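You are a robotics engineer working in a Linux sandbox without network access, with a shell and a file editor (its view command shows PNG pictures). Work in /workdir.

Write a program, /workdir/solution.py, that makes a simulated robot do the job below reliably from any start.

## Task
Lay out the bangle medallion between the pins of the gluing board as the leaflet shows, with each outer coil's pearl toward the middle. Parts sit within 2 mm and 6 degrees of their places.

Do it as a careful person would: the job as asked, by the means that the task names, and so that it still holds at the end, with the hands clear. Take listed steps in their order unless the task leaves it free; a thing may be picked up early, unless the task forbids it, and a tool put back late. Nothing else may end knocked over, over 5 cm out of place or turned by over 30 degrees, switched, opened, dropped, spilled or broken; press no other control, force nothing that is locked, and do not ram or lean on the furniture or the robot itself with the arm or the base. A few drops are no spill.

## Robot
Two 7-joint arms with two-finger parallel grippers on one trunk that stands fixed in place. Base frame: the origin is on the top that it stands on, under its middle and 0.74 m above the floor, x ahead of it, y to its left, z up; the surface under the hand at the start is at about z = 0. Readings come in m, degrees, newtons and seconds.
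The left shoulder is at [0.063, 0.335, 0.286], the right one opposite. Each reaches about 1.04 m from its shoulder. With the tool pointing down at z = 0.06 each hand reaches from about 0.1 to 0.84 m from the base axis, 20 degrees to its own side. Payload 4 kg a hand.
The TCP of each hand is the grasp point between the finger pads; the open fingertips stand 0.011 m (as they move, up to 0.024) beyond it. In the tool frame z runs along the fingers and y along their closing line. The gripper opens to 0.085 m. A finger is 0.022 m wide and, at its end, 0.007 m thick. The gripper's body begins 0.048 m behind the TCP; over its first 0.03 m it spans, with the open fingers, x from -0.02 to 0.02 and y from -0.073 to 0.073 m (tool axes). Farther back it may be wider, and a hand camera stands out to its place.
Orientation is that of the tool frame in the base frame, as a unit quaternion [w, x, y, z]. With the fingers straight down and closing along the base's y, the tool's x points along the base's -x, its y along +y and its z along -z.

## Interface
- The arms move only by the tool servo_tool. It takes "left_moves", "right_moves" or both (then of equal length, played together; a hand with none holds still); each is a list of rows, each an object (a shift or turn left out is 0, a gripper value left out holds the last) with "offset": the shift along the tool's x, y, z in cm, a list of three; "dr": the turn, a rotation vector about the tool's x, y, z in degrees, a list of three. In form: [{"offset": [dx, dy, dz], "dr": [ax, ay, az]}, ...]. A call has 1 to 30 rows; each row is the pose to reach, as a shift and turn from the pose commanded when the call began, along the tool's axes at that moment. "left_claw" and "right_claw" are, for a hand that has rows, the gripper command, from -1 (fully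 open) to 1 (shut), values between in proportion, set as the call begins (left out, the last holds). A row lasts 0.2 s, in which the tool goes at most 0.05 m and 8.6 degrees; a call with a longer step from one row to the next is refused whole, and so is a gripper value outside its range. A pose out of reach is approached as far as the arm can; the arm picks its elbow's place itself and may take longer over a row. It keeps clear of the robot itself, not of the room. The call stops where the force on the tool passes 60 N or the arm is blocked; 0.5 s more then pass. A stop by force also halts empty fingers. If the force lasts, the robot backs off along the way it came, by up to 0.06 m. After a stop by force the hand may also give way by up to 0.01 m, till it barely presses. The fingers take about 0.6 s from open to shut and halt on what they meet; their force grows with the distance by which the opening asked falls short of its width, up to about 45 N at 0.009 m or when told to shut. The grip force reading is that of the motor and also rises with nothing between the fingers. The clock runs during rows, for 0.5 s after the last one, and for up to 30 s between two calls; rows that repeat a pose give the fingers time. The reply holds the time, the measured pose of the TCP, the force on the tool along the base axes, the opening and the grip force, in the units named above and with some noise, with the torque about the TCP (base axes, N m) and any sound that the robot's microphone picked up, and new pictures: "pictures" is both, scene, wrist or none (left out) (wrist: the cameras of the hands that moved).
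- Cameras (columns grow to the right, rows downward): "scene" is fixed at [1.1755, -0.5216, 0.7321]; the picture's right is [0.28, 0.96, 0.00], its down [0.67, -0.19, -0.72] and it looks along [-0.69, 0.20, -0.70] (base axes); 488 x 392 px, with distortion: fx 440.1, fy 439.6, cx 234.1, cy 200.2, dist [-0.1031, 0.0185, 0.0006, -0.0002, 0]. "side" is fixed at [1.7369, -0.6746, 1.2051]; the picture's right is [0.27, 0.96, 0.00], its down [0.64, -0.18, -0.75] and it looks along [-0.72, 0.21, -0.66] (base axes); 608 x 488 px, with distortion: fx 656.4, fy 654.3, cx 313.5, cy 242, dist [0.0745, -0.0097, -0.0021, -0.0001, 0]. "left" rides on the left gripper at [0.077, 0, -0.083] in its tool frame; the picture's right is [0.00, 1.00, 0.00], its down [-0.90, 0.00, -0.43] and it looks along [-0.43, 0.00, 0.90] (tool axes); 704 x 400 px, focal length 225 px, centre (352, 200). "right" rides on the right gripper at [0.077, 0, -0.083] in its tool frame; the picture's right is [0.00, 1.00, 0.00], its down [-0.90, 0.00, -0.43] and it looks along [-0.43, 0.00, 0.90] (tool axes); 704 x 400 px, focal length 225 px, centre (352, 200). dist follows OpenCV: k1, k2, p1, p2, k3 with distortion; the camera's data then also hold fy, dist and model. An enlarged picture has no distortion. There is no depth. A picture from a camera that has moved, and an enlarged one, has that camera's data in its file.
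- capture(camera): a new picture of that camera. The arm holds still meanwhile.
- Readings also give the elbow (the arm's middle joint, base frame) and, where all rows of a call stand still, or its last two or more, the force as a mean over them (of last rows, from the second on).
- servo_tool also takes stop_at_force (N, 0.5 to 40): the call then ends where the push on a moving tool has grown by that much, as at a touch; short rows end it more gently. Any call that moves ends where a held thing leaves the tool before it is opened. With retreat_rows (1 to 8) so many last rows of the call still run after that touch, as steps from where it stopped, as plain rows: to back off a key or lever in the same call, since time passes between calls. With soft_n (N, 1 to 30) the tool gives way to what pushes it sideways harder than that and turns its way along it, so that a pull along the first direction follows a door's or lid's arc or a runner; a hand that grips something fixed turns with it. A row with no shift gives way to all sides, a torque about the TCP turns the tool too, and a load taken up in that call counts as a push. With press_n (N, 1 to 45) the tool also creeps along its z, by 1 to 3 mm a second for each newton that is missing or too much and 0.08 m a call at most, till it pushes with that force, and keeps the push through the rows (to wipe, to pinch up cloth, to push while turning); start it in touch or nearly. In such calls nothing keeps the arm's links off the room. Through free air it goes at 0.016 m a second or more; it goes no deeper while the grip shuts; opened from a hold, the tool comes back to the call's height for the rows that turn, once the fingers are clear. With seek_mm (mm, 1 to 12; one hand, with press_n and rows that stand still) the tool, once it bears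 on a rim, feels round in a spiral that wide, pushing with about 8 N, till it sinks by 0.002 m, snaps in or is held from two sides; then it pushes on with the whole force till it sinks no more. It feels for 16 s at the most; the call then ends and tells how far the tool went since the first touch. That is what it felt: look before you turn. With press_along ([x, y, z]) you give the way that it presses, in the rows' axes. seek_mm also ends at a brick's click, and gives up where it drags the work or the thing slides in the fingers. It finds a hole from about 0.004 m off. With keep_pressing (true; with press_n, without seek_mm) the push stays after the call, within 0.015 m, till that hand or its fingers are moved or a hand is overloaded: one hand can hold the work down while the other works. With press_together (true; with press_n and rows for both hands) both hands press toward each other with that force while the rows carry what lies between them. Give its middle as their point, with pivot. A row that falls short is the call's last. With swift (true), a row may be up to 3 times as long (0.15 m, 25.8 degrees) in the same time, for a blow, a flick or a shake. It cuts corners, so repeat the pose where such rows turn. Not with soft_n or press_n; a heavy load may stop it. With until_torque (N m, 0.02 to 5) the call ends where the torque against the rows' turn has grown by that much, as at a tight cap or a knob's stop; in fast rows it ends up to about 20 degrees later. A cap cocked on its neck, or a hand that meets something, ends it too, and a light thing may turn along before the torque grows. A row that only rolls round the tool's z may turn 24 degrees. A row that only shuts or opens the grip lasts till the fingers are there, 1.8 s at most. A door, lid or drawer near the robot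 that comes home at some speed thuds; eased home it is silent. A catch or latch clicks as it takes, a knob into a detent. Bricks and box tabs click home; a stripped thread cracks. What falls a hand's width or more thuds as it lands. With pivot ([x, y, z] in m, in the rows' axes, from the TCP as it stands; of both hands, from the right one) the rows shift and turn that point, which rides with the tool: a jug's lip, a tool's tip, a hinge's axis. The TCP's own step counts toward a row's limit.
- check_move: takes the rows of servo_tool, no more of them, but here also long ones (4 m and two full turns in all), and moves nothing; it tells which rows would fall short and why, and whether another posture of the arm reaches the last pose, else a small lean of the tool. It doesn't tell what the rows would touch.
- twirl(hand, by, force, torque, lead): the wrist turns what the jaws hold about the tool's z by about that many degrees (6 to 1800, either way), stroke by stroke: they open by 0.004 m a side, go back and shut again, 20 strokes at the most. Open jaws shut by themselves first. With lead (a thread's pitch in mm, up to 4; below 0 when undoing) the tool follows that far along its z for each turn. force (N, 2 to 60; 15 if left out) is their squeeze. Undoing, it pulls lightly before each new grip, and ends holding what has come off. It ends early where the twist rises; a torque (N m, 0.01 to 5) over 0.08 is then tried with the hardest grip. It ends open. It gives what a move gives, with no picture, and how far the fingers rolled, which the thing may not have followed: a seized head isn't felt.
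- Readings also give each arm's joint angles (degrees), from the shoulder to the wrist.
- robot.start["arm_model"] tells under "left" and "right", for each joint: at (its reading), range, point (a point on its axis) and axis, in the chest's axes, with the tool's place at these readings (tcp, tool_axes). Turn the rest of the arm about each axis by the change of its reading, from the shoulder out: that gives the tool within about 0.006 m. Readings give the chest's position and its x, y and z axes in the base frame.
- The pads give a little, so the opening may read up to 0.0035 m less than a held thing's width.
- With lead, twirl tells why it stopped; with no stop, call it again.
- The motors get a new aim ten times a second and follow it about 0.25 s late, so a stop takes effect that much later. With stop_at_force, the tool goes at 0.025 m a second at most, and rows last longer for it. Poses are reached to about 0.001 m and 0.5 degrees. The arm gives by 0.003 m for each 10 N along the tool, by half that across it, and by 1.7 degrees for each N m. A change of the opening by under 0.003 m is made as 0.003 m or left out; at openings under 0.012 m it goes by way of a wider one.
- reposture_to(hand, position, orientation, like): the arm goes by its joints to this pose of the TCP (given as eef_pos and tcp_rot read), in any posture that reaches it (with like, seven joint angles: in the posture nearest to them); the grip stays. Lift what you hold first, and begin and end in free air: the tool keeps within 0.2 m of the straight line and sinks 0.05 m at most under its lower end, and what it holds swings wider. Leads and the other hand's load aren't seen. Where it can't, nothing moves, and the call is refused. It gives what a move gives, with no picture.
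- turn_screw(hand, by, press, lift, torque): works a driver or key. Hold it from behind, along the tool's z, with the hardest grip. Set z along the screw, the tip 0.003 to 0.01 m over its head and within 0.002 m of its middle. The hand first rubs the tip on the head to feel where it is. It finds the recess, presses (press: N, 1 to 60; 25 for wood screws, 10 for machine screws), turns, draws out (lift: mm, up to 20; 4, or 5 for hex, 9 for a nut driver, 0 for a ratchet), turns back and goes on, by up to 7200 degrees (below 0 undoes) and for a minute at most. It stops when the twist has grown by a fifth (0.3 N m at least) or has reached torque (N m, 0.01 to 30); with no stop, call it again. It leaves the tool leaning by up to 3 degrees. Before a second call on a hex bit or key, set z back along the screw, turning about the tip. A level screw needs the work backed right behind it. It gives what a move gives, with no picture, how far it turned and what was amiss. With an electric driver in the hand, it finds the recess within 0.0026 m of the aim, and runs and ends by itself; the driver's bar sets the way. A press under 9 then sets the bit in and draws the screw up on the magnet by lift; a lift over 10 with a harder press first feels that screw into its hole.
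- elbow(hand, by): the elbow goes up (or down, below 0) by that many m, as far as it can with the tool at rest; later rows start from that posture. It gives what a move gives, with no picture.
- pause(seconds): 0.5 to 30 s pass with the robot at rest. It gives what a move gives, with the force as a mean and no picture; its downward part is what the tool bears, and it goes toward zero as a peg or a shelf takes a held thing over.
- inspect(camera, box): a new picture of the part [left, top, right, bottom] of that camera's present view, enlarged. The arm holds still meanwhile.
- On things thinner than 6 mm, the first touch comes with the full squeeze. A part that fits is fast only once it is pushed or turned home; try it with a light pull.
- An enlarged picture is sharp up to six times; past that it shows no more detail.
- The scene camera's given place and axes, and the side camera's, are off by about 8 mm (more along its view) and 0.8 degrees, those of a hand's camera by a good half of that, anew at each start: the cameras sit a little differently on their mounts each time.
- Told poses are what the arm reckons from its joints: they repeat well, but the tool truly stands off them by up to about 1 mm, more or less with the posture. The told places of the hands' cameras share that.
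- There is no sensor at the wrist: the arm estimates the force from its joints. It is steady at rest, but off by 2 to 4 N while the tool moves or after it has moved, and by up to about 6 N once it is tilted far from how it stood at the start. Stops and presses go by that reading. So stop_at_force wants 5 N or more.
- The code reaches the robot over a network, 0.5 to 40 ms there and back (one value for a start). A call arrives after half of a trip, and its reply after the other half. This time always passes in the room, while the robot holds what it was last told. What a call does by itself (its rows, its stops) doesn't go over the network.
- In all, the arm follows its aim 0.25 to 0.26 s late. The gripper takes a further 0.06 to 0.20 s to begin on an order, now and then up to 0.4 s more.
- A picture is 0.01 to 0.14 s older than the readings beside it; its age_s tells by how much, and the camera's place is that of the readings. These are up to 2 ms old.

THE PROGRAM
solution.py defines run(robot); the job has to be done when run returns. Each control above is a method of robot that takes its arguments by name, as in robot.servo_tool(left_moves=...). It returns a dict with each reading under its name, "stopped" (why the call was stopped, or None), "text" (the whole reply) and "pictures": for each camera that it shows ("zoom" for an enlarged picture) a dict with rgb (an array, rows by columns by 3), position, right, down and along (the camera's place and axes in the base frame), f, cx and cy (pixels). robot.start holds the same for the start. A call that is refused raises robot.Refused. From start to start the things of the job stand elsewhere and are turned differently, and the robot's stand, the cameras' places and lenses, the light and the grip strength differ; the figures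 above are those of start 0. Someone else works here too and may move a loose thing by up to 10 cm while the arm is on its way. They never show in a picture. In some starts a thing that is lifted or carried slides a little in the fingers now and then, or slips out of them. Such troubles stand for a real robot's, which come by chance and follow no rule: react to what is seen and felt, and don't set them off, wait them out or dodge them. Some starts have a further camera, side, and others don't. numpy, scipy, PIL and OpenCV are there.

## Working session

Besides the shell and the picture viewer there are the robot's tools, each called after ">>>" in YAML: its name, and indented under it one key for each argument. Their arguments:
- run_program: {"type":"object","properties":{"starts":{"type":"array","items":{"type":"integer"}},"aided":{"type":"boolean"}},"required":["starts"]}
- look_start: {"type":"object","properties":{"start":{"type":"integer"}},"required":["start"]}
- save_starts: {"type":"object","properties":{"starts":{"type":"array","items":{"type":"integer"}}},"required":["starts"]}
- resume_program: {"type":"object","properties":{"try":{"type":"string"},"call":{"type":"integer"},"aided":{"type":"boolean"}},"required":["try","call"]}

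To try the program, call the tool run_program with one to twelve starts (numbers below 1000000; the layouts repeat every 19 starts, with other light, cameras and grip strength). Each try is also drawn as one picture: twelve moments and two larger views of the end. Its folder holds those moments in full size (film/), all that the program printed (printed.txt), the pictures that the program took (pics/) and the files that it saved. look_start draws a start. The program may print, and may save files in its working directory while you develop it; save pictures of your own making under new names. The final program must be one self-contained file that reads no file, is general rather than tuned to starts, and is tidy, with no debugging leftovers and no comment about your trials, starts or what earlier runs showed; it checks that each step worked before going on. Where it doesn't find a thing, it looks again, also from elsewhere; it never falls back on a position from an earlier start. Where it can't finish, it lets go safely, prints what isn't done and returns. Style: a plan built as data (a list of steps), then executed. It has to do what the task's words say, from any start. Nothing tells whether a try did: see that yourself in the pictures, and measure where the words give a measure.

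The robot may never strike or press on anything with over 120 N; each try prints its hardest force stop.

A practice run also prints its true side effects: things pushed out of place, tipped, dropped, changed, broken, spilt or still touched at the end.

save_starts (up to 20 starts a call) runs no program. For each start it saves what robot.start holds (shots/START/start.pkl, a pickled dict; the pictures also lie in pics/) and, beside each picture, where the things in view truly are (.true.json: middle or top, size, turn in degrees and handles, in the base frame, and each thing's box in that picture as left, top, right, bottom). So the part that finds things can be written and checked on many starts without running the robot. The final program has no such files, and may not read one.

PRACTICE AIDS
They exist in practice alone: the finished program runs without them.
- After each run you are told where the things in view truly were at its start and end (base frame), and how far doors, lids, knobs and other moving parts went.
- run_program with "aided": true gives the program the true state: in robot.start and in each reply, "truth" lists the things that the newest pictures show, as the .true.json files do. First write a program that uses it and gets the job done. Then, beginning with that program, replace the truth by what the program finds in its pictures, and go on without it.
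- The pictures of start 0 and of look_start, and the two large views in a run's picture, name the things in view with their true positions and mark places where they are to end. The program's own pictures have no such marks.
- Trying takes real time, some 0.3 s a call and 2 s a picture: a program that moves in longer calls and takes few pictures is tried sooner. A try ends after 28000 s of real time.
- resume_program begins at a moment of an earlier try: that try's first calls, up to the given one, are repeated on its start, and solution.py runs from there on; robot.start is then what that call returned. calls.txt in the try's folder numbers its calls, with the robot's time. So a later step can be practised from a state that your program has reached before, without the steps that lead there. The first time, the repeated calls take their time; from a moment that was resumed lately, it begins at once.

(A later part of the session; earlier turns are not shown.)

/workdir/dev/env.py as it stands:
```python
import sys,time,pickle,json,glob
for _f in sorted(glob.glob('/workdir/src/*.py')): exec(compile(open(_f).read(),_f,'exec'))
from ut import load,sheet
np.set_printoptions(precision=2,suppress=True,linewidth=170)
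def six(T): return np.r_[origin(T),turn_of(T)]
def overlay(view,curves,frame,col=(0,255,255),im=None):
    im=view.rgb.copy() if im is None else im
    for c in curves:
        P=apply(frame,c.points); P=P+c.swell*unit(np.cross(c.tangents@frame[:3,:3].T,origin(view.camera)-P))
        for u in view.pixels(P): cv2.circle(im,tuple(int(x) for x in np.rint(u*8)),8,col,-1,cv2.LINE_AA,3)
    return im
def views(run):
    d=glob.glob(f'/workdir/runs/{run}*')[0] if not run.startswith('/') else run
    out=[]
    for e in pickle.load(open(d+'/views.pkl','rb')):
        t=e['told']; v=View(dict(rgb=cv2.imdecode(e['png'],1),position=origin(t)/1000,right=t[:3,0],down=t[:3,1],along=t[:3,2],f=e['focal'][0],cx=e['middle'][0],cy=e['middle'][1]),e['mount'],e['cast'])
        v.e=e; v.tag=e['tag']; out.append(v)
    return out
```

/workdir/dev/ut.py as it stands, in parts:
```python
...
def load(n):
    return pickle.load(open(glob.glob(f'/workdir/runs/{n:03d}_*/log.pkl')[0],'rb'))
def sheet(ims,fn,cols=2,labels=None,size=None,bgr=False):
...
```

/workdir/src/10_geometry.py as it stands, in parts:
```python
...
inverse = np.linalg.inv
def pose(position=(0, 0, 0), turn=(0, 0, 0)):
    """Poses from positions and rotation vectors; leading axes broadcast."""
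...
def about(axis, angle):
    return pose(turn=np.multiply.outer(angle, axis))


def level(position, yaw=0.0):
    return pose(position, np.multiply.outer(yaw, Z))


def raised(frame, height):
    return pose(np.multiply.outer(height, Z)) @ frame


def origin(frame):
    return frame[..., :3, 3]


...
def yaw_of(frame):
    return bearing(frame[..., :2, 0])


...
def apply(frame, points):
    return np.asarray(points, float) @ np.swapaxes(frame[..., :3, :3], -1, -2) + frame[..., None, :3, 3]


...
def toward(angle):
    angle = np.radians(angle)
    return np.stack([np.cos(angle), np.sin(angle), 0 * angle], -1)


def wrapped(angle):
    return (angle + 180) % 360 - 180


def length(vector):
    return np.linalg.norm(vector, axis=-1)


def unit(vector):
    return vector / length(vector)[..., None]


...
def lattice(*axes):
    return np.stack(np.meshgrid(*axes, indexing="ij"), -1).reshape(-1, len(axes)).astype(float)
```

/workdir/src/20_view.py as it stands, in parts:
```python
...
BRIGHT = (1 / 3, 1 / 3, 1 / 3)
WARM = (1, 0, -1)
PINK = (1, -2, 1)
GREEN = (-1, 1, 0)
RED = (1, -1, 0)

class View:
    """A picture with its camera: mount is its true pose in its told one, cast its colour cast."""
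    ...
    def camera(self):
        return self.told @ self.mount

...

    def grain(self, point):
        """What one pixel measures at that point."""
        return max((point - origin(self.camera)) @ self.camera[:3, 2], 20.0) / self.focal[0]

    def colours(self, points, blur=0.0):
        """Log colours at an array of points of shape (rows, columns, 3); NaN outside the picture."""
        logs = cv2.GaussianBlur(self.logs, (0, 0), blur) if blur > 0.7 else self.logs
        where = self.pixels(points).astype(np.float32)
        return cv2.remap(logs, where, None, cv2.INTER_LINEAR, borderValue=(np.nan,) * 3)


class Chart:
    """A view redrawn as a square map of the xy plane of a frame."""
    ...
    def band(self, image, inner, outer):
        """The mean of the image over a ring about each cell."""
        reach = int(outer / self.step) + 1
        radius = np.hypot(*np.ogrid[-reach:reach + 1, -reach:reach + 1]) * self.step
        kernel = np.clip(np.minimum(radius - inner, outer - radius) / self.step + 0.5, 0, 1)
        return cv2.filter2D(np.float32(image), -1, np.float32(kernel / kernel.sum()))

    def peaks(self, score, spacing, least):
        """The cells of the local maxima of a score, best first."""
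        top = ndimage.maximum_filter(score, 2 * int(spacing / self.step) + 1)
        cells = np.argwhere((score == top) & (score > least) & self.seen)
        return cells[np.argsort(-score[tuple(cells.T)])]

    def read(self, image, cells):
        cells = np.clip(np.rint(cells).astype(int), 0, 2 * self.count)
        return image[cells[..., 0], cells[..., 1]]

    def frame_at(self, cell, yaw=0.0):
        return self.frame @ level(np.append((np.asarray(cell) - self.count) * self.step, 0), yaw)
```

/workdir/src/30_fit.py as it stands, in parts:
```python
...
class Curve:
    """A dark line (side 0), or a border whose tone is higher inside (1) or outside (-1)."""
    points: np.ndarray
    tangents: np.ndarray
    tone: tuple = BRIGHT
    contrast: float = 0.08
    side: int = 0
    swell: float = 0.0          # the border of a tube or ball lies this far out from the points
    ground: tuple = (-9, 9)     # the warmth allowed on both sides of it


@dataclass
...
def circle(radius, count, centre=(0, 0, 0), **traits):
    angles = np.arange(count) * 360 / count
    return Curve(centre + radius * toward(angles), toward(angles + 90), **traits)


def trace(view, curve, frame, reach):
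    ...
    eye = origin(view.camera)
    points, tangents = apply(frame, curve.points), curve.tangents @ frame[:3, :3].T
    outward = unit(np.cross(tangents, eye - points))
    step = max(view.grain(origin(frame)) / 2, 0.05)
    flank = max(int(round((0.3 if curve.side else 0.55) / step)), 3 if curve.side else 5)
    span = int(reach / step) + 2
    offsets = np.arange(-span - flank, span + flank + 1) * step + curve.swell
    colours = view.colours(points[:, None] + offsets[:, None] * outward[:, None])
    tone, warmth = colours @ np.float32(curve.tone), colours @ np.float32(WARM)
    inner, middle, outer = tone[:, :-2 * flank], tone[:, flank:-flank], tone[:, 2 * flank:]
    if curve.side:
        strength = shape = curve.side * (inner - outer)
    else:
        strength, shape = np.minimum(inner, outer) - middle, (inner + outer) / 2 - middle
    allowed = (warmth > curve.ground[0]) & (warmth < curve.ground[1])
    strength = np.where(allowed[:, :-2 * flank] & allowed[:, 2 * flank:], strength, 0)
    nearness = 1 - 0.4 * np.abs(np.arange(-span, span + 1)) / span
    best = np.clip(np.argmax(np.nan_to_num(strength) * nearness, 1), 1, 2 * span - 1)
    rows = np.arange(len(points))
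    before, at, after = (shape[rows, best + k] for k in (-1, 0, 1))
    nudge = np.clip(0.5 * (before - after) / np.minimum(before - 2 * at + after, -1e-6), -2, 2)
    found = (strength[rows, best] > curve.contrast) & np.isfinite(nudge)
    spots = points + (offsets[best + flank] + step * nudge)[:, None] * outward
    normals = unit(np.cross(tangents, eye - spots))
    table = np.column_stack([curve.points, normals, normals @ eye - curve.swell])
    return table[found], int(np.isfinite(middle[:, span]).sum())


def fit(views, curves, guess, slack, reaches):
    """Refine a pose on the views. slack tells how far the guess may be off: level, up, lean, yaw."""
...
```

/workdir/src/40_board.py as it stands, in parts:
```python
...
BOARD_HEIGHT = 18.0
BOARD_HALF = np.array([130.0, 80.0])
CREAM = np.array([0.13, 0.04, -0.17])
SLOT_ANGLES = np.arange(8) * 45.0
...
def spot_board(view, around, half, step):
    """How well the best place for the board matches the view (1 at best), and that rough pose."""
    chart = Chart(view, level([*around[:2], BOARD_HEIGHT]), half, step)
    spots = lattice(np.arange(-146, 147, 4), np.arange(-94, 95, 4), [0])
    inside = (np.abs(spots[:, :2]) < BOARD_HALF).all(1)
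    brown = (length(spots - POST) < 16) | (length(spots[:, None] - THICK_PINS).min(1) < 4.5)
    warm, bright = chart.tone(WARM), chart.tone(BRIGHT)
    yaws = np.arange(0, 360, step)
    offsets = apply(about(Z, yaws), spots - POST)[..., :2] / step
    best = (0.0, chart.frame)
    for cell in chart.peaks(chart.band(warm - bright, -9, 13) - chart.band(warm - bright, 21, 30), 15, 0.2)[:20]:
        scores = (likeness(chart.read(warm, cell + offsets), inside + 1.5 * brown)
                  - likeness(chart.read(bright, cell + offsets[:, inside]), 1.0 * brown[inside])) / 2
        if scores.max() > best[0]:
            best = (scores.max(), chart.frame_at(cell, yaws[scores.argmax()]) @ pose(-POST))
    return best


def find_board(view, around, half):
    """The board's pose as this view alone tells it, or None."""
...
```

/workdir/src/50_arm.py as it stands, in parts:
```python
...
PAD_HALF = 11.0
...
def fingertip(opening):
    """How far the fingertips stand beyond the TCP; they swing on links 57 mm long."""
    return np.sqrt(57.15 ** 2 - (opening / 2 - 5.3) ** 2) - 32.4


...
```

```bash
cd /workdir/dev; sed -i "s#d=glob.glob(f'/workdir/runs/{run}\*')\[0\] if not run.startswith('/') else run#d='/workdir/runs/'+run#" env.py; python t3.py
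```

```text
0 187 142 124 [99.95 -0.58  0.01] lean 60.071547154202925 y [-201.31 -191.46 -191.46  177.76  178.82  194.64] z 21.67708766928166 258.71390768876483 other tall 0
[]
3 256 211 189 [98.32 -0.57 -0.  ] lean 60.22765380307904 y [-201.43 -197.96 -195.97  175.31  176.59  190.08] z 16.229943603445577 257.7621321545983 other tall 4
[]
6 480 394 334 [96.37 -0.58 -0.01] lean 59.96803377246394 y [-205.25 -204.11 -202.39  202.24  203.51  203.51] z 15.743039891349326 255.38137541053177 other tall 1
[[312.0, -104.0, 230.0]]
9 457 353 282 [88.02 -0.55 -0.01] lean 60.998805990028586 y [-208.18 -206.41 -201.78  188.27  193.28  195.97] z 15.255777249953837 256.0028641638062 other tall 0
[]
10 245 195 164 [94.71 -0.56  0.01] lean 60.73251541686555 y [-198.65 -192.14 -190.98  168.07  179.08  181.44] z 15.780042569671483 258.4397804607025 other tall 3
[[142.0, -119.0, 352.0], [142.0, -119.0, 352.0], [496.0, -276.0, 30.0]]
```

```bash
cd /workdir/dev; cat >> env.py <<'E'
def truth(s):
    T={}
    for f in sorted(glob.glob(f'/workdir/shots/{s%19}/pics/*.true.json')):
        for t in json.load(open(f))['things']: T[(t['name'],tuple(t['centre']))]=t
    return [(t['name'],1000*np.array(t['centre']),t['yaw']) for t in T.values()]
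E
cat > t4.py <<'E'
from env import *
for s in (0,3,5,6,9,10):
    V=views(f'010_start{s}'); sc,B=spot_board(V[0],origin(V[0].camera),300,1.0); B=find_board(V[5],origin(B),150)
    P=apply(B,lattice(np.arange(-20,21,4),np.arange(-20,21,4),[0]))[None]
    cs=[np.nanmedian(v.colours(P)[0],0) for v in V[1:6]]
    c=np.median(cs,0); print(s,'board',c.mean(),c-c.mean(),'spread',np.ptp([x-x.mean() for x in cs],axis=0))
    cast=c-c.mean()-np.array([0.12,0.05,-0.17])
    for name,rad,z in (('pink centre piece',24,1),('pearl coil',11.5,10),('thin bangle',32,17.5),('hanging ring',20.5,5),('tight pompom',10,25),('loose pearl',1.5,18),('loose pearl',10,13),('pink centre piece',45,0)):
        out=[]
        for n,p,y in truth(s):
            if n==name:
                for v in (V[8],V[9],V[12],V[13]):
                    col=v.colours((np.r_[p[:2],z]+rad*toward(np.arange(0,360,10.)))[None])[0]-cast
                    if np.isfinite(col).all(): out.append(np.median(col,0))
        if out:
            m=np.median(out,0); print('   %-18s bright %.2f warm %.2f pink %.2f green %.2f'%(name,m@BRIGHT,m@WARM,m@PINK,m@GREEN))
E
python t4.py 2>&1 | grep -v Warn
```

```text
0 board 5.3177457 [ 0.11  0.04 -0.15] spread [0.01 0.   0.01]
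   pink centre piece  bright 5.27 warm 0.23 pink 0.78 green -0.50
   pearl coil         bright 4.84 warm 0.66 pink -0.26 green -0.20
   thin bangle        bright 4.50 warm 0.08 pink -0.69 green 0.30
   hanging ring       bright 4.88 warm 1.35 pink -0.23 green -0.56
   tight pompom       bright 3.25 warm 1.84 pink 1.69 green -1.76
   loose pearl        bright 5.39 warm 0.18 pink -0.09 green -0.05
   loose pearl        bright 4.69 warm 0.52 pink 0.08 green -0.30
   pink centre piece  bright 5.33 warm 0.10 pink -0.05 green -0.02
3 board 5.155767 [ 0.14  0.05 -0.18] spread [0. 0. 0.]
   pink centre piece  bright 5.17 warm 0.24 pink 0.81 green -0.53
   pearl coil         bright 4.67 warm 0.68 pink -0.25 green -0.21
   thin bangle        bright 4.51 warm 0.12 pink -0.44 green 0.16
   hanging ring       bright 4.61 warm 1.76 pink -0.44 green -0.66
   tight pompom       bright 3.20 warm 1.84 pink 1.77 green -1.81
   loose pearl        bright 5.38 warm 0.17 pink -0.09 green -0.04
   loose pearl        bright 4.48 warm 0.62 pink 0.03 green -0.33
   pink centre piece  bright 5.20 warm 0.08 pink -0.06 green -0.01
5 board 5.236628 [ 0.12  0.05 -0.17] spread [0.01 0.   0.01]
   pink centre piece  bright 5.21 warm 0.24 pink 0.81 green -0.53
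   pearl coil         bright 4.79 warm 0.67 pink -0.25 green -0.21
   thin bangle        bright 4.28 warm 0.09 pink -0.71 green 0.31
   hanging ring       bright 4.73 warm 1.52 pink -0.28 green -0.62
   tight pompom       bright 3.30 warm 1.91 pink 1.72 green -1.82
   loose pearl        bright 5.28 warm 0.20 pink -0.10 green -0.05
   loose pearl        bright 4.55 warm 0.64 pink 0.04 green -0.34
   pink centre piece  bright 5.29 warm 0.08 pink -0.07 green -0.01
6 board 5.301214 [ 0.11  0.03 -0.14] spread [0.01 0.   0.01]
   pink centre piece  bright 5.23 warm 0.24 pink 0.81 green -0.52
   pearl coil         bright 4.88 warm 0.57 pink -0.17 green -0.20
   thin bangle        bright 4.50 warm 0.18 pink -0.65 green 0.23
   hanging ring       bright 4.77 warm 1.44 pink -0.29 green -0.57
   tight pompom       bright 3.38 warm 2.00 pink 1.72 green -1.86
   pink centre piece  bright 5.25 warm 0.10 pink -0.07 green -0.01
9 board 5.306497 [ 0.09  0.04 -0.13] spread [0.01 0.   0.01]
   pink centre piece  bright 5.30 warm 0.22 pink 0.77 green -0.49
   pearl coil         bright 4.90 warm 0.56 pink -0.17 green -0.19
   thin bangle        bright 4.78 warm 0.08 pink -0.37 green 0.15
   hanging ring       bright 4.78 warm 1.37 pink -0.14 green -0.61
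   tight pompom       bright 3.31 warm 2.03 pink 1.81 green -1.92
   loose pearl        bright 5.43 warm 0.18 pink -0.06 green -0.06
   loose pearl        bright 4.79 warm 0.48 pink 0.09 green -0.29
   pink centre piece  bright 5.33 warm 0.08 pink -0.06 green -0.01
10 board 5.2190433 [ 0.16  0.04 -0.2 ] spread [0.   0.   0.01]
   pink centre piece  bright 5.29 warm 0.21 pink 0.74 green -0.47
   pearl coil         bright 4.74 warm 0.59 pink -0.20 green -0.19
   thin bangle        bright 4.40 warm 0.10 pink -0.37 green 0.13
   hanging ring       bright 4.62 warm 1.42 pink -0.15 green -0.64
   tight pompom       bright 3.16 warm 1.84 pink 1.79 green -1.81
   pink centre piece  bright 5.31 warm 0.10 pink -0.08 green -0.01
```

```bash
cd /workdir/dev; cat > t5.py <<'E'
from env import *
DUSK=np.subtract(WARM,BRIGHT)
MK={'pink centre piece':(PINK,1,(19,31),[(36,42),(-9,13)],(19,31)),
'pearl coil':(DUSK,6,(-9,14),[(19,25)],(9,14)),
'thin bangle':(GREEN,17.5,(30.5,33.5),[(26,29),(35,38)],(31,33)),
'hanging ring':(WARM,3.5,(17.5,23.5),[(10,15),(26,31)],(18,23)),
'tight pompom':(RED,17,(-9,19),[(27,35)],(-9,15)),
'loose pearl':(-DUSK,16.5,(-9,3.5),[(6,10)],(7,11)),
}
T={0:(320,-633,134),3:(291,-598,133),6:(248,-657,139),9:(278,-674,128),10:(244,-645,121)}
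res={k:([],[]) for k in MK}
for s in (0,3,5,6,9,10):
    V=views(f'010_start{s}'); sc,B=spot_board(V[0],origin(V[0].camera),300,1.0); B=find_board(V[5],origin(B),150)
    P=apply(B,lattice(np.arange(-20,21,4),np.arange(-20,21,4),[0]))[None]
    c=np.nanmedian(V[5].colours(P)[0],0); cast=c-c.mean()-np.array([0.12,0.05,-0.17])
    for name,(tone,z,band,arounds,gate) in MK.items():
        tr=np.array([p for n,p,y in truth(s) if n==name]); C=[]
        for v in (V[8],V[9],V[12],V[13]):
            ch=Chart(v,level([*origin(B)[:2],z]),430,1.0); im=ch.tone(tone)
            score=ch.band(im,*band)-np.max([ch.band(im,*a) for a in arounds],0)
            col=ch.band(ch.logs,*gate)-cast; whole=ch.band(ch.seen,-9,max(band))
            for cell in ch.peaks(score,12,0.1)[:60]:
                p=origin(ch.frame_at(cell))
                if whole[tuple(cell)]<0.98: continue
                if s in T:
                    F=inverse(level([*T[s][:2],0],T[s][2]-90)); q=apply(F,p+np.linspace(0,1,40)[:,None]*(origin(v.camera)-p))
                    if ((np.abs(q[:,1])<215)&(q[:,0]>-96)&(q[:,2]<np.minimum((96-q[:,0])*1.73,262))).any(): continue
                C.append((score[tuple(cell)],p,col[tuple(cell)]))
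        for sc,p,col in C:
            d=length(tr[:,:2]-p[:2]).min() if len(tr) else 99
            res[name][int(d>12)].append((sc,col@WARM,col@PINK,col@BRIGHT,d,s,*p[:2]))
for k,(t,f) in res.items():
    t,f=np.array(t),np.array(f); print(k,len(t),'\n true min',t.min(0)[:5],'max',t.max(0)[:5])
    lo,hi=t.min(0),t.max(0); g=(f[:,1]>lo[1]-0.2)&(f[:,1]<hi[1]+0.2)&(f[:,2]>lo[2]-0.12)&(f[:,2]<hi[2]+0.12)
    f=f[g]; print(f[np.argsort(-f[:,0])[:7]])
E
python t5.py 2>&1 | grep -v Warn
```

```text
pink centre piece 10 
 true min [0.54 0.2  0.73 5.16 0.7 ] max [0.62 0.24 0.8  5.33 3.54]
[]
pearl coil 80 
 true min [ 0.6   0.52 -0.28  4.59  0.3 ] max [ 0.99  0.7  -0.18  4.94  4.91]
[[   1.38    0.56   -0.11    4.    366.42   10.    252.73 -348.35]
 [   1.02    0.53   -0.08    4.    365.86   10.    252.73 -349.35]
 [   1.      0.43   -0.12    4.38  396.88    5.    258.55  290.22]
 [   0.96    0.52   -0.19    4.    298.86    5.    442.55  121.22]
 [   0.96    0.52   -0.1     4.26  371.86    9.    247.16 -345.67]
 [   0.95    0.51   -0.21    3.97  299.6     5.    441.55  121.22]
 [   0.93    0.37   -0.08    4.48  364.92   10.    427.73 -168.35]]
thin bangle 19 
 true min [ 0.17  0.07 -0.7   4.21  0.25] max [ 0.48  0.14 -0.26  4.93  1.96]
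[[  0.11   0.18  -0.27   4.79 451.38   5.   834.55 353.22]]
hanging ring 8 
 true min [ 0.97  1.35 -0.33  4.5   0.45] max [ 1.38  1.59 -0.18  4.8   2.27]
[]
tight pompom 10 
 true min [1.65 1.76 1.66 3.2  1.57] max [1.86 2.03 1.77 3.35 3.56]
[]
loose pearl 7 
 true min [0.79 0.41 0.02 4.48 0.31] max [1.18 0.58 0.04 4.82 1.65]
[[   0.94    0.43   -0.06    4.48  434.91    5.    831.55  145.22]
 [   0.93    0.36   -0.04    4.64  395.13    5.    795.55  162.22]
 [   0.9     0.7    -0.09    3.75  152.46    5.    403.55  167.22]
 [   0.87    0.62   -0.03    4.88  422.14    5.    823.55  159.22]
 [   0.87    0.44    0.05    4.72   99.      6.    641.72 -356.89]
 [   0.84    0.43    0.05    4.76   99.      6.    641.72 -356.89]
 [   0.8     0.4    -0.1     4.4    99.     10.    347.73 -243.35]]
```

```bash
cd /workdir/src; sed -i 's/CREAM = np.array(\[0.13, 0.04, -0.17\])/CREAM = np.array([0.12, 0.05, -0.17])    # its log colour, less the brightness/' 40_board.py
sed -i 's/^RED = (1, -1, 0)/RED = (1, -1, 0)\nBROWN = (2 \/ 3, -1 \/ 3, -4 \/ 3)\nPALE = (-2 \/ 3, 1 \/ 3, 4 \/ 3)/' 20_view.py
cat > 45_parts.py <<'E'
# ---------------------------------------------------------------- the parts

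# A part's frame lies in the middle of its foot; a coil's x points to its pearl.
# The groove between a coil's turns: its radius at every 6 degrees, from 270 degrees on.
GROOVE = np.array([
    943, 956, 982, 1001, 1003, 1015, 1032, 1051, 1053, 1059, 1065, 1075, 1088, 1092, 1092, 1094, 1097, 1103,
    1104, 1099, 1097, 1098, 1098, 1093, 1089, 1085, 1077, 1067, 1062, 1057, 1059, 1057, 1051, 1046, 1051, 1059,
    1064, 1070, 1079, 1092, 1107, 1106, 1105, 1107, 1113, 1121, 1126, 1120, 1116, 1115, 1123, 1129, 1123, 1116,
    1114, 1121, 1129, 1130, 1132, 1138, 1149, 1171, 1182, 1191, 1203, 1213, 1219, 1216, 1225, 1233, 1242, 1249,
    1253, 1258, 1267, 1269, 1273, 1282, 1291, 1283, 1278, 1278, 1282, 1290, 1281, 1273, 1270, 1265, 1268, 1274,
    1260, 1258, 1258, 1265, 1259, 1261, 1268, 1277, 1288, 1292, 1295, 1298, 1308, 1311, 1306, 1305, 1303, 1303,
    1302, 1298, 1289, 1284, 1282, 1289, 1293, 1285, 1294, 1304, 1305, 1313, 1329, 1352, 1362, 1381, 1406]) / 100
GROOVE_POINTS = GROOVE[:, None] * toward(270 + 6.0 * np.arange(len(GROOVE))) + 9.8 * Z
REST_HEIGHT = 16.0
STAND_HEIGHT = 12.0


@dataclass(frozen=True, eq=False)
class Mark:
    """How a part shows from above: a ring whose tone is higher than in the rings beside it."""
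    tone: tuple
    ring: tuple
    beside: tuple       # the last of these lies outside the part
    contrast: float
    warm: tuple         # the range of the ring's own colour
    pink: tuple
    height: float


@dataclass(frozen=True, eq=False)
class Kind:
    name: str
    mark: Mark
    curves: list
    share: float        # of its curves, what has to be seen
    radius: float
    height: float
    levels: tuple       # the heights at which it may lie, likeliest first
    width: float        # between the pads
    waist: float        # the height at which the pads take it
    bite: float         # how far the fingertips should reach below that
    squeeze: float = 3.0
    ball: bool = False


@dataclass(eq=False)
class Part:
    kind: Kind
    frame: np.ndarray


def tube(radius, girth, tone, contrast):
    return [circle(radius, 90, girth * Z, tone=tone, contrast=contrast, side=side, swell=side * girth)
            for side in (1, -1)]


def ball(radius, height, tone, contrast):
    return [circle(0, 90, height * Z, tone=tone, contrast=contrast, side=1, swell=radius)]


FLAT = (0.0, BOARD_HEIGHT)
CENTRE = Kind("centre piece", Mark(PINK, (19, 31), ((0, 13), (36, 42)), 0.3, (0, 0.5), (0.55, 1.2), 1),
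              [circle(33.15, 120, 0.6 * Z, tone=PINK, contrast=0.2, side=1, swell=0.4)], 0.3,
              radius=33.5, height=11, levels=FLAT, width=29.5, waist=8, bite=4.5)
COIL = Kind("coil", Mark(BROWN, (9, 14), ((19, 25),), 0.2, (0.4, 1.1), (-0.5, -0.1), 7),
            [Curve(GROOVE_POINTS, unit(np.gradient(GROOVE_POINTS, axis=0)))], 0.6,
            radius=15, height=10, levels=FLAT, width=29.7, waist=8, bite=4)
BANGLE = Kind("bangle", Mark(GREEN, (30.5, 33.5), ((26, 29), (35, 38)), 0.1, (-1.5, 0.4), (-4, -0.15), 1.5),
              tube(32, 1.5, GREEN, 0.25), 0.3,
              radius=33.5, height=3, levels=(REST_HEIGHT, 0.0, BOARD_HEIGHT + 10), width=66.8, waist=1.5, bite=3)
PEARL = Kind("pearl", Mark(BROWN, (6, 11), ((0, 3), (17, 22)), 0.3, (0.3, 1.1), (-0.1, 0.3), 2),
             ball(4.5, 4.5, PALE, 0.15), 0.4,
             radius=4.5, height=9, levels=(STAND_HEIGHT,), width=8.8, waist=4.5, bite=2.5, squeeze=2, ball=True)
RING = Kind("hanging ring", Mark(WARM, (17.5, 23.5), ((10, 15), (26, 31)), 0.3, (1, 2.5), (-0.9, 0.3), 3.5),
            tube(20.5, 3.5, WARM, 0.2), 0.3,
            radius=24, height=7, levels=FLAT, width=48, waist=3.5, bite=2.5)
POMPOM = Kind("pompom", Mark(RED, (0, 19), ((27, 35),), 0.8, (1, 3), (1, 3), 17),
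              ball(21.5, 17, RED, 0.3), 0.3,
              radius=21, height=40, levels=FLAT, width=38.5, waist=17, bite=8, squeeze=3.5, ball=True)


def spot(view, kind, around, half, step=1.0):
    """Where the view shows the kind's mark near a level frame: pairs of (score, frame), best first."""
    mark = kind.mark
    chart = Chart(view, raised(around, mark.height), half, step)
    tone = chart.tone(mark.tone)
    score = chart.band(tone, *mark.ring) - np.max([chart.band(tone, *ring) for ring in mark.beside], 0)
    colours, whole = chart.band(chart.logs, *mark.ring), chart.band(chart.seen, *mark.ring)
    spokes = toward(np.arange(48) * 7.5)[:, :2] / step
    found = []
    for cell in chart.peaks(score, 12, mark.contrast):
        warm, pink = colours[tuple(cell)] @ WARM, colours[tuple(cell)] @ PINK
        if whole[tuple(cell)] > 0.8 and mark.warm[0] < warm < mark.warm[1] and mark.pink[0] < pink < mark.pink[1]:
            ring, outside = (chart.read(tone, cell + np.multiply.outer(np.linspace(*radii, 5), spokes)).mean(0)
                             for radii in (mark.ring, mark.beside[-1]))
            weakest = (ring - outside).reshape(8, -1).mean(1).min()
            found.append(((score[tuple(cell)] + 2 * weakest) / 3, raised(chart.frame_at(cell), -mark.height)))
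    return sorted(found, key=lambda pair: -pair[0])


def align_groove(view, guess, shift, turn):
    """The coil's pose near the guess at which its groove lies on the darkest lines, and how dark they are."""
    height = GROOVE_POINTS[0, 2]
    chart = Chart(view, guess @ pose(height * Z), 16 + shift, 0.2)
    bright = chart.tone(BRIGHT)
    lines = np.clip(cv2.GaussianBlur(bright, (0, 0), 4) - cv2.GaussianBlur(bright, (0, 0), 0.8), -0.25, 0.25)
    yaws = np.arange(-turn, turn + 1, 3.0)
    cells = np.rint(apply(about(Z, yaws), GROOVE_POINTS)[..., :2] / chart.step).astype(int)
    ticks = chart.count + np.arange(-int(shift / chart.step), int(shift / chart.step) + 1)
    middles, stride = lattice(ticks, ticks).astype(int), np.array([len(lines), 1])
    scores = np.array([lines.ravel()[(middles @ stride)[:, None] + groove].mean(1) for groove in cells @ stride])
    best_yaw, best_middle = np.unravel_index(scores.argmax(), scores.shape)
    return scores.max(), chart.frame_at(middles[best_middle], yaws[best_yaw]) @ pose(-height * Z)


E
python - <<'E'
s=open('/workdir/src/20_view.py').read()
s=s.replace("kernel = np.clip(np.minimum(radius - inner, outer - radius) / self.step + 0.5, 0, 1)","kernel = np.clip(np.minimum(radius - inner if inner else np.inf, outer - radius) / self.step + 0.5, 0, 1)")
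open('/workdir/src/20_view.py','w').write(s)
s=open('/workdir/src/40_board.py').read()
s=s.replace("""    warm, bright = chart.tone(WARM), chart.tone(BRIGHT)
""","""    warm, bright, dusky = chart.tone(WARM), chart.tone(BRIGHT), chart.tone(BROWN)
""").replace("chart.band(warm - bright, -9, 13) - chart.band(warm - bright, 21, 30)","chart.band(dusky, 0, 13) - chart.band(dusky, 21, 30)")
open('/workdir/src/40_board.py','w').write(s)
E
cd ../dev; cat > t6.py <<'E'
from env import *
M=pose([-2.96,-0.93,6.70],[-0.139,0.117,0.813])
L={l['tag']:l for l in load(7)}
C={'c154':(657.58,-467.23,334.0),'cm130':(626.46,-520.59,49.6),'c78':(564.51,-563.07,258.45),'cm53':(626.44,-336.9,126.8)}
ims=[]
for k,c in C.items():
    vs=[View(L[k+s]['pictures']['zoom'],M) for s in ('_top','_obl')]
    for v in vs:
        t=time.time(); sp=spot(v,COIL,level([c[0]+5,c[1]-4,0]),45,0.5); g=sp[0][1]
        sc,a=align_groove(v,g,3,180); f=fit([v],COIL.curves,a,(2,3,5,8),(0.7,0.5,0.4))
        print(k,'%.2f'%sp[0][0],origin(g)[:2]-c[:2],'%.3f'%sc,origin(a)[:2]-c[:2],'%.1f'%wrapped(yaw_of(a)-c[2]),six(inverse(level([*c[:2],0],c[2]))@f.frame),'%.2f'%f.share,'%.2f s'%(time.time()-t))
        ims.append(overlay(v,COIL.curves,f.frame))
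    f=fit(vs,COIL.curves,f.frame,(2,3,5,8),(0.7,0.5,0.4)); print('   joint',six(inverse(level([*c[:2],0],c[2]))@f.frame),'%.2f'%f.share)
for k,kind,c in (('pink',CENTRE,(471,-197)),('pearl',PEARL,(468,-290)),('ring',RING,(387,-316)),('bangle',BANGLE,(347,-233)),('pom',POMPOM,(304,-404))):
    vs=[View(L[k+s]['pictures']['zoom'],M) for s in ('_top','_obl')]
    for v in vs:
        sp=spot(v,kind,level([c[0]+5,c[1]-4,kind.levels[0]]),60,0.5); g=sp[0][1] if sp else level([*c,kind.levels[0]])
        f=fit([v],kind.curves,g,(3,3,5,.01),(4,3,2.5) if kind is POMPOM else (2.5,1.5,0.8,0.5))
        print(k,len(sp),origin(g),six(f.frame),'%.2f'%f.share)
    ims.append(overlay(v,kind.curves,f.frame))
    f=fit(vs,kind.curves,g,(3,3,5,.01),(4,3,2.5) if kind is POMPOM else (2.5,1.5,0.8,0.5)); print('   joint',six(f.frame),'%.2f'%f.share)
sheet(ims[:1]+ims[8:],'a.png',2)
E
python t6.py
```

```text
c154 0.85 [-1.  -2.5] 0.248 [ 0.  -0.1] -1.0 [ 0.04 -0.09 -0.06 -0.3  -0.03 -0.57] 0.99 0.06 s
c154 0.91 [-1. -1.] 0.229 [0.2 0. ] 2.0 [ 0.27  0.15  0.18 -0.15 -0.    0.16] 0.97 0.06 s
   joint [-0.03 -0.06 -0.32 -0.42  0.39 -1.48] 0.95
cm130 0.90 [ 0. -2.] 0.246 [0. 0.] 1.4 [-0.04 -0.07  0.29 -0.3   0.01  0.66] 0.98 0.06 s
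cm130 0.90 [-1.  -0.5] 0.233 [0.  0.3] -4.6 [ 0.17  0.04  0.15 -0.03  0.22 -2.93] 0.94 0.05 s
   joint [-0.03  0.07 -0.1   0.22  0.31 -2.05] 0.92
c78 0.87 [-1. -2.] 0.247 [0. 0.] -0.4 [ 0.08  0.01  0.09 -0.05 -0.2  -0.32] 0.94 0.06 s
c78 0.81 [-1.5  0. ] 0.228 [0.5 0.2] -3.4 [-0.19  0.47  0.07  0.03  0.12 -0.65] 0.99 0.05 s
   joint [ 0.   -0.04 -0.7  -0.55 -0.05 -1.74] 0.93
cm53 0.84 [-0.5 -1.5] 0.246 [ 0.1 -0.1] -0.8 [-0.06 -0.04  0.02 -0.61  0.08  0.1 ] 0.94 0.05 s
cm53 0.69 [-1.5 -0.5] 0.238 [0.3 0.3] -0.8 [ 0.03 -0.32 -0.13  0.5  -0.09 -0.28] 0.94 0.05 s
   joint [ 0.03  0.1  -0.71  0.85 -0.01 -0.37] 0.81
pink 1 [ 469.5 -198.5    0. ] [ 471.07 -197.03    0.06    0.15   -0.1    -0.  ] 0.99
pink 1 [ 468.5 -198.     0. ] [ 471.16 -196.96   -0.02   -0.01    0.38    0.  ] 0.98
   joint [ 471.14 -196.98   -0.02   -0.04    0.41   -0.  ] 0.99
pearl 1 [ 467.5 -291.5   12. ] [ 468.26 -290.38    8.67   -0.25    0.17    0.  ] 0.93
pearl 1 [ 468.  -289.5   12. ] [ 466.99 -289.88   10.29    0.08   -0.22   -0.  ] 1.00
   joint [ 468.2  -290.01   12.44    0.11    0.04   -0.  ] 0.73
ring 1 [ 387. -316.    0.] [ 387.47 -315.97    0.16   -0.74   -0.88    0.  ] 0.98
ring 1 [ 387. -316.    0.] [ 387.28 -315.59   -0.07   -0.21   -0.15   -0.  ] 0.99
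   joint [ 387.47 -315.74    0.31   -0.02   -0.53   -0.  ] 0.76
bangle 1 [ 347. -233.   16.] [ 347.17 -232.92   15.57   -0.42    0.15    0.  ] 0.90
bangle 1 [ 347. -233.   16.] [ 346.64 -232.76   15.67   -0.35   -0.12   -0.  ] 0.94
   joint [ 346.92 -232.82   16.03   -0.36   -0.65    0.  ] 0.70
pom 1 [ 302.5 -403.5    0. ] [ 304.18 -402.81   -0.69   -0.58    1.4     0.  ] 0.74
pom 1 [ 303.5 -402.     0. ] [ 304.41 -403.05   -1.07    0.88    0.76    0.  ] 0.67
   joint [ 304.12 -402.83   -1.3     0.7     0.52    0.  ] 0.68
```

View /workdir/dev/a.png

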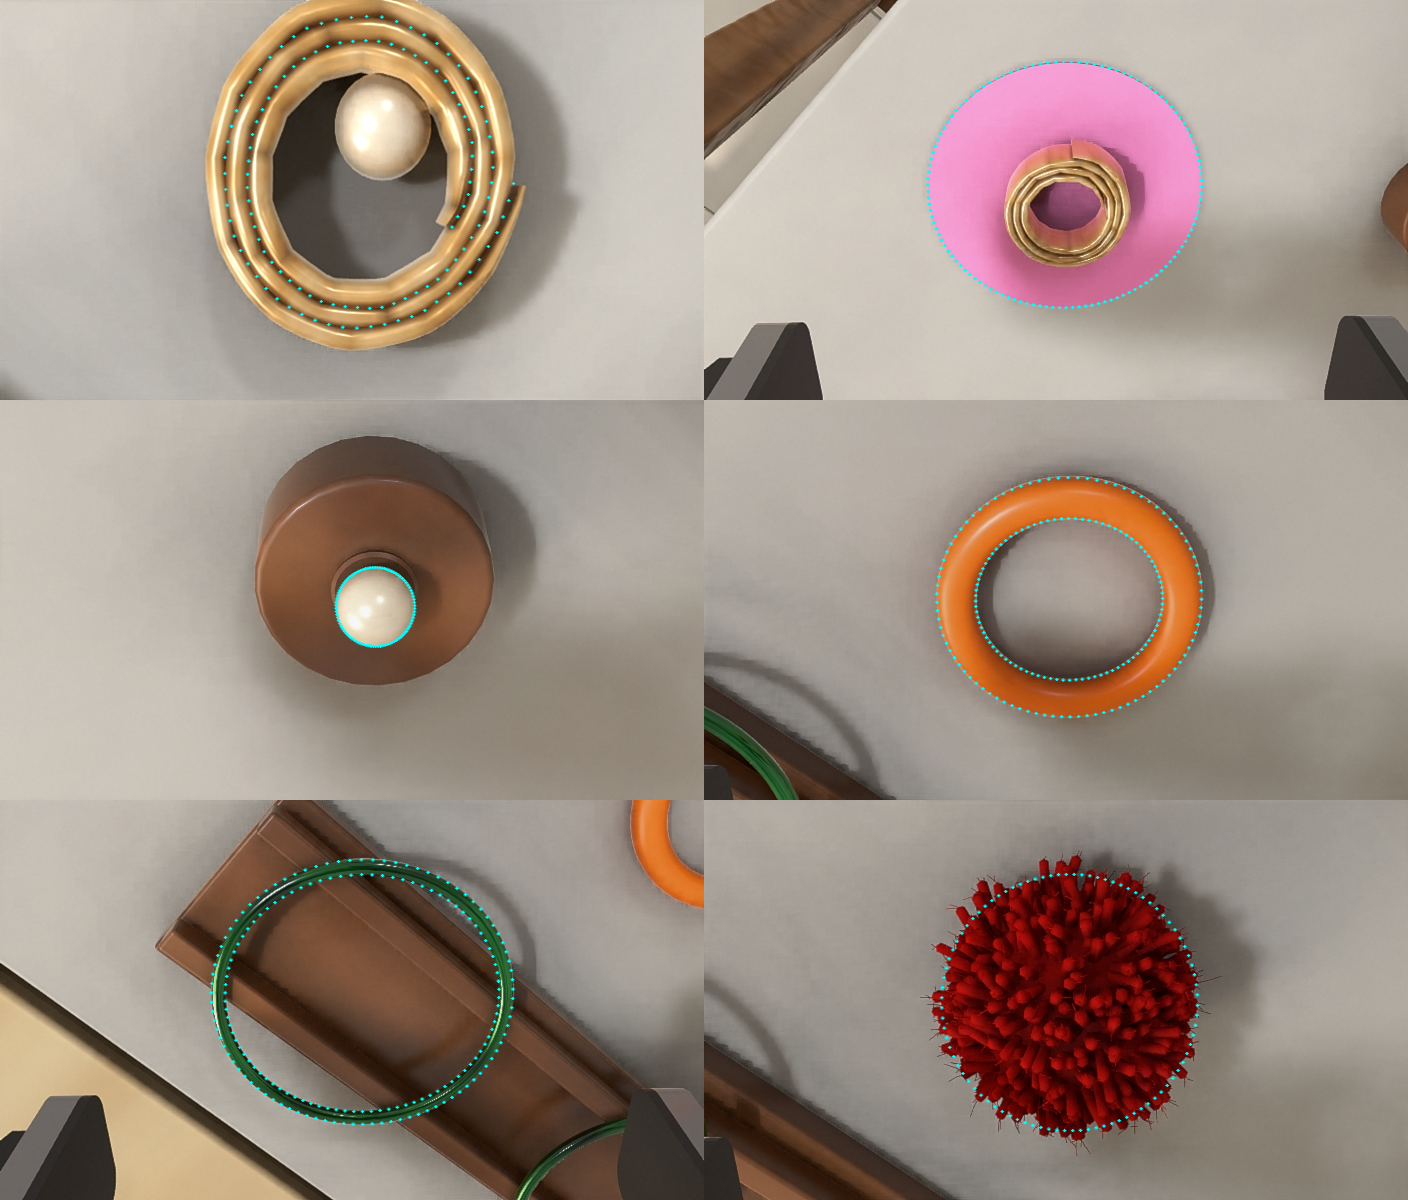

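```bash
cd /workdir/src; python - <<'E'
s=open('30_fit.py').read()
s=s.replace('''    """A dark line (side 0), or a border whose tone is higher inside (1) or outside (-1)."""''','''    """A dark line (side 0), or a border whose tone is higher inside (1) or outside (-1); with no tone, any border."""''')
s=s.replace('''    ground: tuple = (-9, 9)     # the warmth allowed on both sides of it
''','''    ground: tuple = (-9, 9)     # the warmth allowed on both sides of it
    hole: tuple = None          # radius and height of a hole through which alone it shows
''')
s=s.replace('''    tone, warmth = colours @ np.float32(curve.tone), colours @ np.float32(WARM)
    inner, middle, outer = tone[:, :-2 * flank], tone[:, flank:-flank], tone[:, 2 * flank:]
    if curve.side:
        strength = shape = curve.side * (inner - outer)
    else:
        strength, shape = np.minimum(inner, outer) - middle, (inner + outer) / 2 - middle
    allowed = (warmth > curve.ground[0]) & (warmth < curve.ground[1])
''','''    if curve.hole:
        rim, local_eye = apply(inverse(frame), points + curve.swell * outward), origin(inverse(frame) @ view.camera)
        rim += (local_eye - rim) * (curve.hole[1] - rim[:, 2:]) / (local_eye[2] - rim[:, 2:])
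        colours[length(rim[:, :2]) > curve.hole[0]] = np.nan
    inner, middle, outer = colours[:, :-2 * flank], colours[:, flank:-flank], colours[:, 2 * flank:]
    if curve.tone is None:
        strength = shape = length(inner - outer)
    elif curve.side:
        strength = shape = curve.side * (inner - outer) @ curve.tone
    else:
        strength = np.minimum((inner - middle) @ curve.tone, (outer - middle) @ curve.tone)
        shape = ((inner + outer) / 2 - middle) @ curve.tone
    allowed = (colours @ WARM > curve.ground[0]) & (colours @ WARM < curve.ground[1])
''')
s=s.replace("int(np.isfinite(middle[:, span]).sum())","int(np.isfinite(middle[:, span, 0]).sum())")
open('30_fit.py','w').write(s)
s=open('45_parts.py').read()
s=s.replace('''[Curve(GROOVE_POINTS, unit(np.gradient(GROOVE_POINTS, axis=0)))], 0.6,''','''[Curve(GROOVE_POINTS, unit(np.gradient(GROOVE_POINTS, axis=0))),
             circle(0, 60, (4.3, 0, 5), tone=None, contrast=0.12, side=1, swell=4.5, hole=(7.9, 9.5))], 0.6,''')
open('45_parts.py','w').write(s)
E
cat > 60_ground.py <<'E'
# ---------------------------------------------------------------- obstacles

LEAFLET_SIZE = (193.0, 420.0, 265.0)    # depth, width and height as it stands
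LEAFLET_SLOPE = np.tan(np.radians(60))
WORK_HALF = 450.0                       # parts are sought this far from the board


class Relief:
    """A height map of what stands about a centre, each thing widened by a margin."""
    HALF = 650

    def __init__(self, centre, margin):
        self.corner, self.margin = np.asarray(centre)[:2] - self.HALF, margin
        self.heights = np.zeros((2 * self.HALF, 2 * self.HALF), np.float32)

    def add(self, frame, reach, height):
        """Raise the map to height(x, y), a function of the frame's coordinates, within reach of its origin."""
        middle = origin(frame)[:2] - self.corner
        low, high = (np.clip(middle + sign * (reach + self.margin + 2), 0, 2 * self.HALF).astype(int) for sign in (-1, 1))
        local = apply(inverse(level(origin(frame), yaw_of(frame))),
                      lattice(np.arange(low[0], high[0]), np.arange(low[1], high[1]), [0]) + [*self.corner, 0])
        window = self.heights[low[0]:high[0], low[1]:high[1]]
        np.maximum(window, height(local[:, 0], local[:, 1]).reshape(window.shape), out=window)

    def add_post(self, frame, radius, height):
        self.add(frame, radius, lambda x, y: (np.hypot(x, y) < radius + self.margin) * (origin(frame)[2] + height))

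    def add_block(self, frame, half, height):
        self.add(frame, np.hypot(*half), lambda x, y: (origin(frame)[2] + height) * (
            (np.abs(x) < half[0] + self.margin) & (np.abs(y) < half[1] + self.margin)))

    def add_leaflet(self, front, half_width):
        room = 7 + 3 * self.margin
        depth, _, height = LEAFLET_SIZE
        self.add(front, np.hypot(depth + room, half_width + room), lambda x, y: np.clip(
            (room - x) * LEAFLET_SLOPE, 0, height + room) * ((x > -depth - room) & (np.abs(y) < half_width + room)))

    def gap(self, frames, points):
        """For each frame, the least height of its points over the map."""
        placed = apply(frames, points)
        cells = np.clip(np.rint(placed[..., :2] - self.corner).astype(int), 0, 2 * self.HALF - 1)
        return (placed[..., 2] - self.heights[cells[..., 0], cells[..., 1]]).min(-1)


def box_skin(spacing, *spans):
    points = lattice(*(np.linspace(low, high, int((high - low) / spacing) + 2) for low, high in spans))
    return points[((points == points.min(0)) | (points == points.max(0))).any(1)]


HAND_BODY = np.vstack([
    box_skin(22, (30, 100), (-20, 20), (-118, -77)), box_skin(22, (30, 78), (-50, 50), (-165, -130)),
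    box_skin(22, (-60, -30), (-25, 25), (-130, -80)),
    *(45 * toward(np.arange(0, 360, 30.0)) + depth * Z for depth in range(-340, -70, 22))])


def hand_skin(closed, opened):
    """Points on the hand, in the tool frame, that cover its fingers from one opening to the other."""
    tip, pad = fingertip(closed), (-PAD_HALF, PAD_HALF)
    finger = np.vstack([box_skin(4, pad, (closed / 2, opened / 2 + 7), (tip - 7, tip)),
                        box_skin(7, pad, (closed / 2, opened / 2 + 13.5), (-20, tip - 8)),
                        box_skin(20, (-20, 20), (closed / 2, min(opened / 2 + 45, 73)), (-85, -20))])
    return np.vstack([finger, finger * [1, -1, 1], HAND_BODY])


def stereo_points(first, second):
    """The places of the features that two views share."""
    finder = cv2.SIFT_create(contrastThreshold=0.02)
    features = [finder.detectAndCompute(cv2.cvtColor(view.rgb, cv2.COLOR_RGB2GRAY), None) for view in (first, second)]
    if min(len(keys) for keys, _ in features) < 2:
        return np.zeros((0, 3))
    pairs = np.array([(*features[0][0][best.queryIdx].pt, *features[1][0][best.trainIdx].pt)
                      for best, other in cv2.BFMatcher().knnMatch(features[0][1], features[1][1], 2)
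                      if best.distance < 0.8 * other.distance]).reshape(-1, 4)
    rays, other_rays, base = first.rays(pairs[:, :2]), second.rays(pairs[:, 2:]), origin(second.camera - first.camera)
    normals = np.cross(rays, other_rays)
    ranges = (np.cross(base, other_rays) * normals).sum(1) / (length(normals) ** 2 + 1e-12)
    agree = np.abs((unit(np.cross(base, rays)) * other_rays).sum(1)) < 0.005
    return (origin(first.camera) + ranges[:, None] * rays)[agree & (ranges > 100) & (ranges < 800)]


def find_leaflet(points):
    """The frame of the middle of the leaning sheet's foot, x pointing out of it, and its half width; or None."""
    points = points[(points[:, 2] > 25) & (points[:, 2] < LEAFLET_SIZE[2])]
    if len(points) < 25:
        return None
    yaws = np.arange(0, 360, 0.5)
    fronts = toward(yaws) @ points.T + points[:, 2] / LEAFLET_SLOPE
    support = np.array([(np.abs(row - row[:, None]) < 5).sum(1) for row in fronts])
    best, example = np.unravel_index(support.argmax(), support.shape)
    on_sheet = np.abs(fronts[best] - fronts[best, example]) < 7
    along = points[on_sheet] @ toward(yaws[best] + 90)
    along = along[np.abs(along - np.median(along)) < 0.75 * LEAFLET_SIZE[1]]
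    if len(along) < 25:
        return None
    middle = [np.median(fronts[best, on_sheet]), (along.max() + along.min()) / 2, 0]
    return about(Z, yaws[best]) @ pose(middle), max(LEAFLET_SIZE[1] - np.ptp(along) / 2 - 5, LEAFLET_SIZE[1] / 2)


def find_rest(view, bangle):
    """The frame of the dark bar under a bangle, x along it; None if it lies on none."""
    frames = lattice(np.arange(-90, 90, 2), np.arange(-20, 21, 2))
    frames = level([*origin(bangle)[:2], 0], frames[:, 0]) @ pose(np.outer(frames[:, 1], Y))
    left, bar, right = (
        np.nan_to_num(view.colours(apply(frames, lattice(np.arange(-39, 40, 6), across, [REST_HEIGHT]))) @ BRIGHT,
                      nan=5).mean(1) for across in ((28, 33, 38), (-22, -17, 0, 17, 22), (-28, -33, -38)))
    contrast = (left + right) / 2 - bar - np.abs(left - right) / 4
    return frames[contrast.argmax()] if contrast.max() > 0.35 else None


E
python - <<'E'
s=open('/workdir/src/20_view.py').read()
s=s.replace('''    def grain(self, point):''','''    def rays(self, pixels):
        return unit(np.column_stack([(pixels - self.middle) / self.focal, np.ones(len(pixels))]) @ self.camera[:3, :3].T)

    def grain(self, point):''')
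open('/workdir/src/20_view.py','w').write(s)
E
cd ../dev; cat > t3.py <<'E'
from env import *
T={0:(320,-633,134),3:(291,-598,133),6:(248,-657,139),9:(278,-674,128),10:(244,-645,121),5:(0,0,0)}
for s in T:
    V=views(f'010_start{s}'); t=time.time(); P=np.vstack([stereo_points(V[6],V[7]),stereo_points(V[10],V[11])]); F=level([*T[s][:2],0],T[s][2]-90)
    P=P[length(P[:,:2]-origin(V[3].camera)[:2])<550]
    fr,h=find_leaflet(P); print(s,len(P),six(inverse(F)@fr),h,'%.1f'%(time.time()-t))
    for n,p,y in truth(s):
        if n=='thin bangle':
            for v in V[8:10]+V[12:14]:
                if spot(v,BANGLE,level([*p[:2],16]),45):
                    r=find_rest(v,pose(p)); print('     ',six(inverse(level([*p[:2],0],y-90))@r)[[1,5]] if r is not None else None,end='')
    print()
print(len(hand_skin(30,42)))
E
python t3.py; python t6.py | head -12
```

```text
0 227 [100.09  -4.47   0.     0.     0.    -0.5 ] 216.9372066213775 0.3
      [-10.   0.]      [-10.   0.]      [-8.  2.]
3 283 [99.1  -5.67  0.    0.    0.   -0.  ] 219.2488366327475 0.2
      [-12.   1.]      [-12.  -1.]      [-10.  -1.]
6 543 [96.44  2.22  0.    0.    0.    1.  ] 210.0 0.4
      [-9.99 -3.  ]      [-10.   1.]      [-9.99 -3.  ]      [-9.99 -3.  ]
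9 495 [91.3  -2.23  0.    0.    0.    0.5 ] 210.16410242091143 0.4
      [-9.99  2.  ]      [-10.   0.]      [-10.   0.]
10 300 [97.62  6.61  0.    0.    0.   -0.5 ] 210.0 0.3
      [-9.99  2.  ]      [-8.  0.]      [-8.  0.]
5 278 [-275.04  698.93    0.     -0.     -0.   -131.  ] 235.2713669047392 0.2
      [ -10. -180.]      [ -10. -180.]      [ -9.99 178.  ]      [ -10. -180.]
842
c154 0.85 [-1.  -2.5] 0.248 [ 0.  -0.1] -1.0 [ 0.75 -0.11  0.09 -0.43 -4.58 -0.69] 0.99 0.05 s
c154 0.91 [-1. -1.] 0.229 [0.2 0. ] 2.0 [ 0.41  0.18  0.3  -0.18 -0.32  0.18] 0.91 0.05 s
   joint [ 0.08 -0.09 -0.36 -0.53 -0.15 -0.53] 0.88
cm130 0.90 [ 0. -2.] 0.246 [0. 0.] 1.4 [ 0.43 -0.07  0.43 -0.36 -3.01  0.9 ] 0.98 0.06 s
cm130 0.90 [-1.  -0.5] 0.233 [0.  0.3] -4.6 [ 0.28  0.04  0.22  0.4  -0.07  0.46] 0.92 0.05 s
   joint [ 0.17  0.15 -0.02  0.76 -0.55 -0.42] 0.87
c78 0.87 [-1. -2.] 0.247 [0. 0.] -0.4 [ 0.89 -0.08  0.36 -0.59 -5.4  -0.97] 0.92 0.06 s
c78 0.81 [-1.5  0. ] 0.228 [0.5 0.2] -3.4 [-0.1   0.38 -0.04 -0.09 -0.27 -0.45] 0.83 0.05 s
   joint [ 0.38  0.03 -0.71 -0.23 -2.11 -0.43] 0.81
cm53 0.84 [-0.5 -1.5] 0.246 [ 0.1 -0.1] -0.8 [ 0.42  0.16  0.3   0.7  -2.92  1.59] 0.93 0.06 s
cm53 0.69 [-1.5 -0.5] 0.238 [0.3 0.3] -0.8 [ 0.43 -0.12 -0.46  0.61 -1.67 -0.91] 0.79 0.05 s
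   joint [ 0.29  0.07 -0.73  0.77 -1.14  1.29] 0.69
```

```bash
cd /workdir/dev; python - <<'E'
from env import *
M=pose([-2.96,-0.93,6.70],[-0.139,0.117,0.813])
L={l['tag']:l for l in load(7)}
ims=[]
vs=[View(L['bangle'+s]['pictures']['zoom'],M) for s in ('_top','_obl')]
F=level([347,-233,16],48)
V=views('010_start0')
for v,F in ((vs[0],F),(vs[1],F),(V[12],level([350,-234,16],48))):
    ch=Chart(v,F,55,0.25); im=np.clip(np.exp(ch.logs)-10,0,255).astype(np.uint8)
    for y in (-25,-20,0,20,25): im[:15,int(220+4*y)]=(0,0,255)
    ims.append(im); print(six(inverse(F)@find_rest(v,F)))
sheet(ims,'a.png',3)
E
```

```text
[ -0.  -4. -16.   0.   0.   0.]
[ -0.  -4. -16.   0.   0.   0.]
[ -0. -10. -16.   0.   0.   0.]
```

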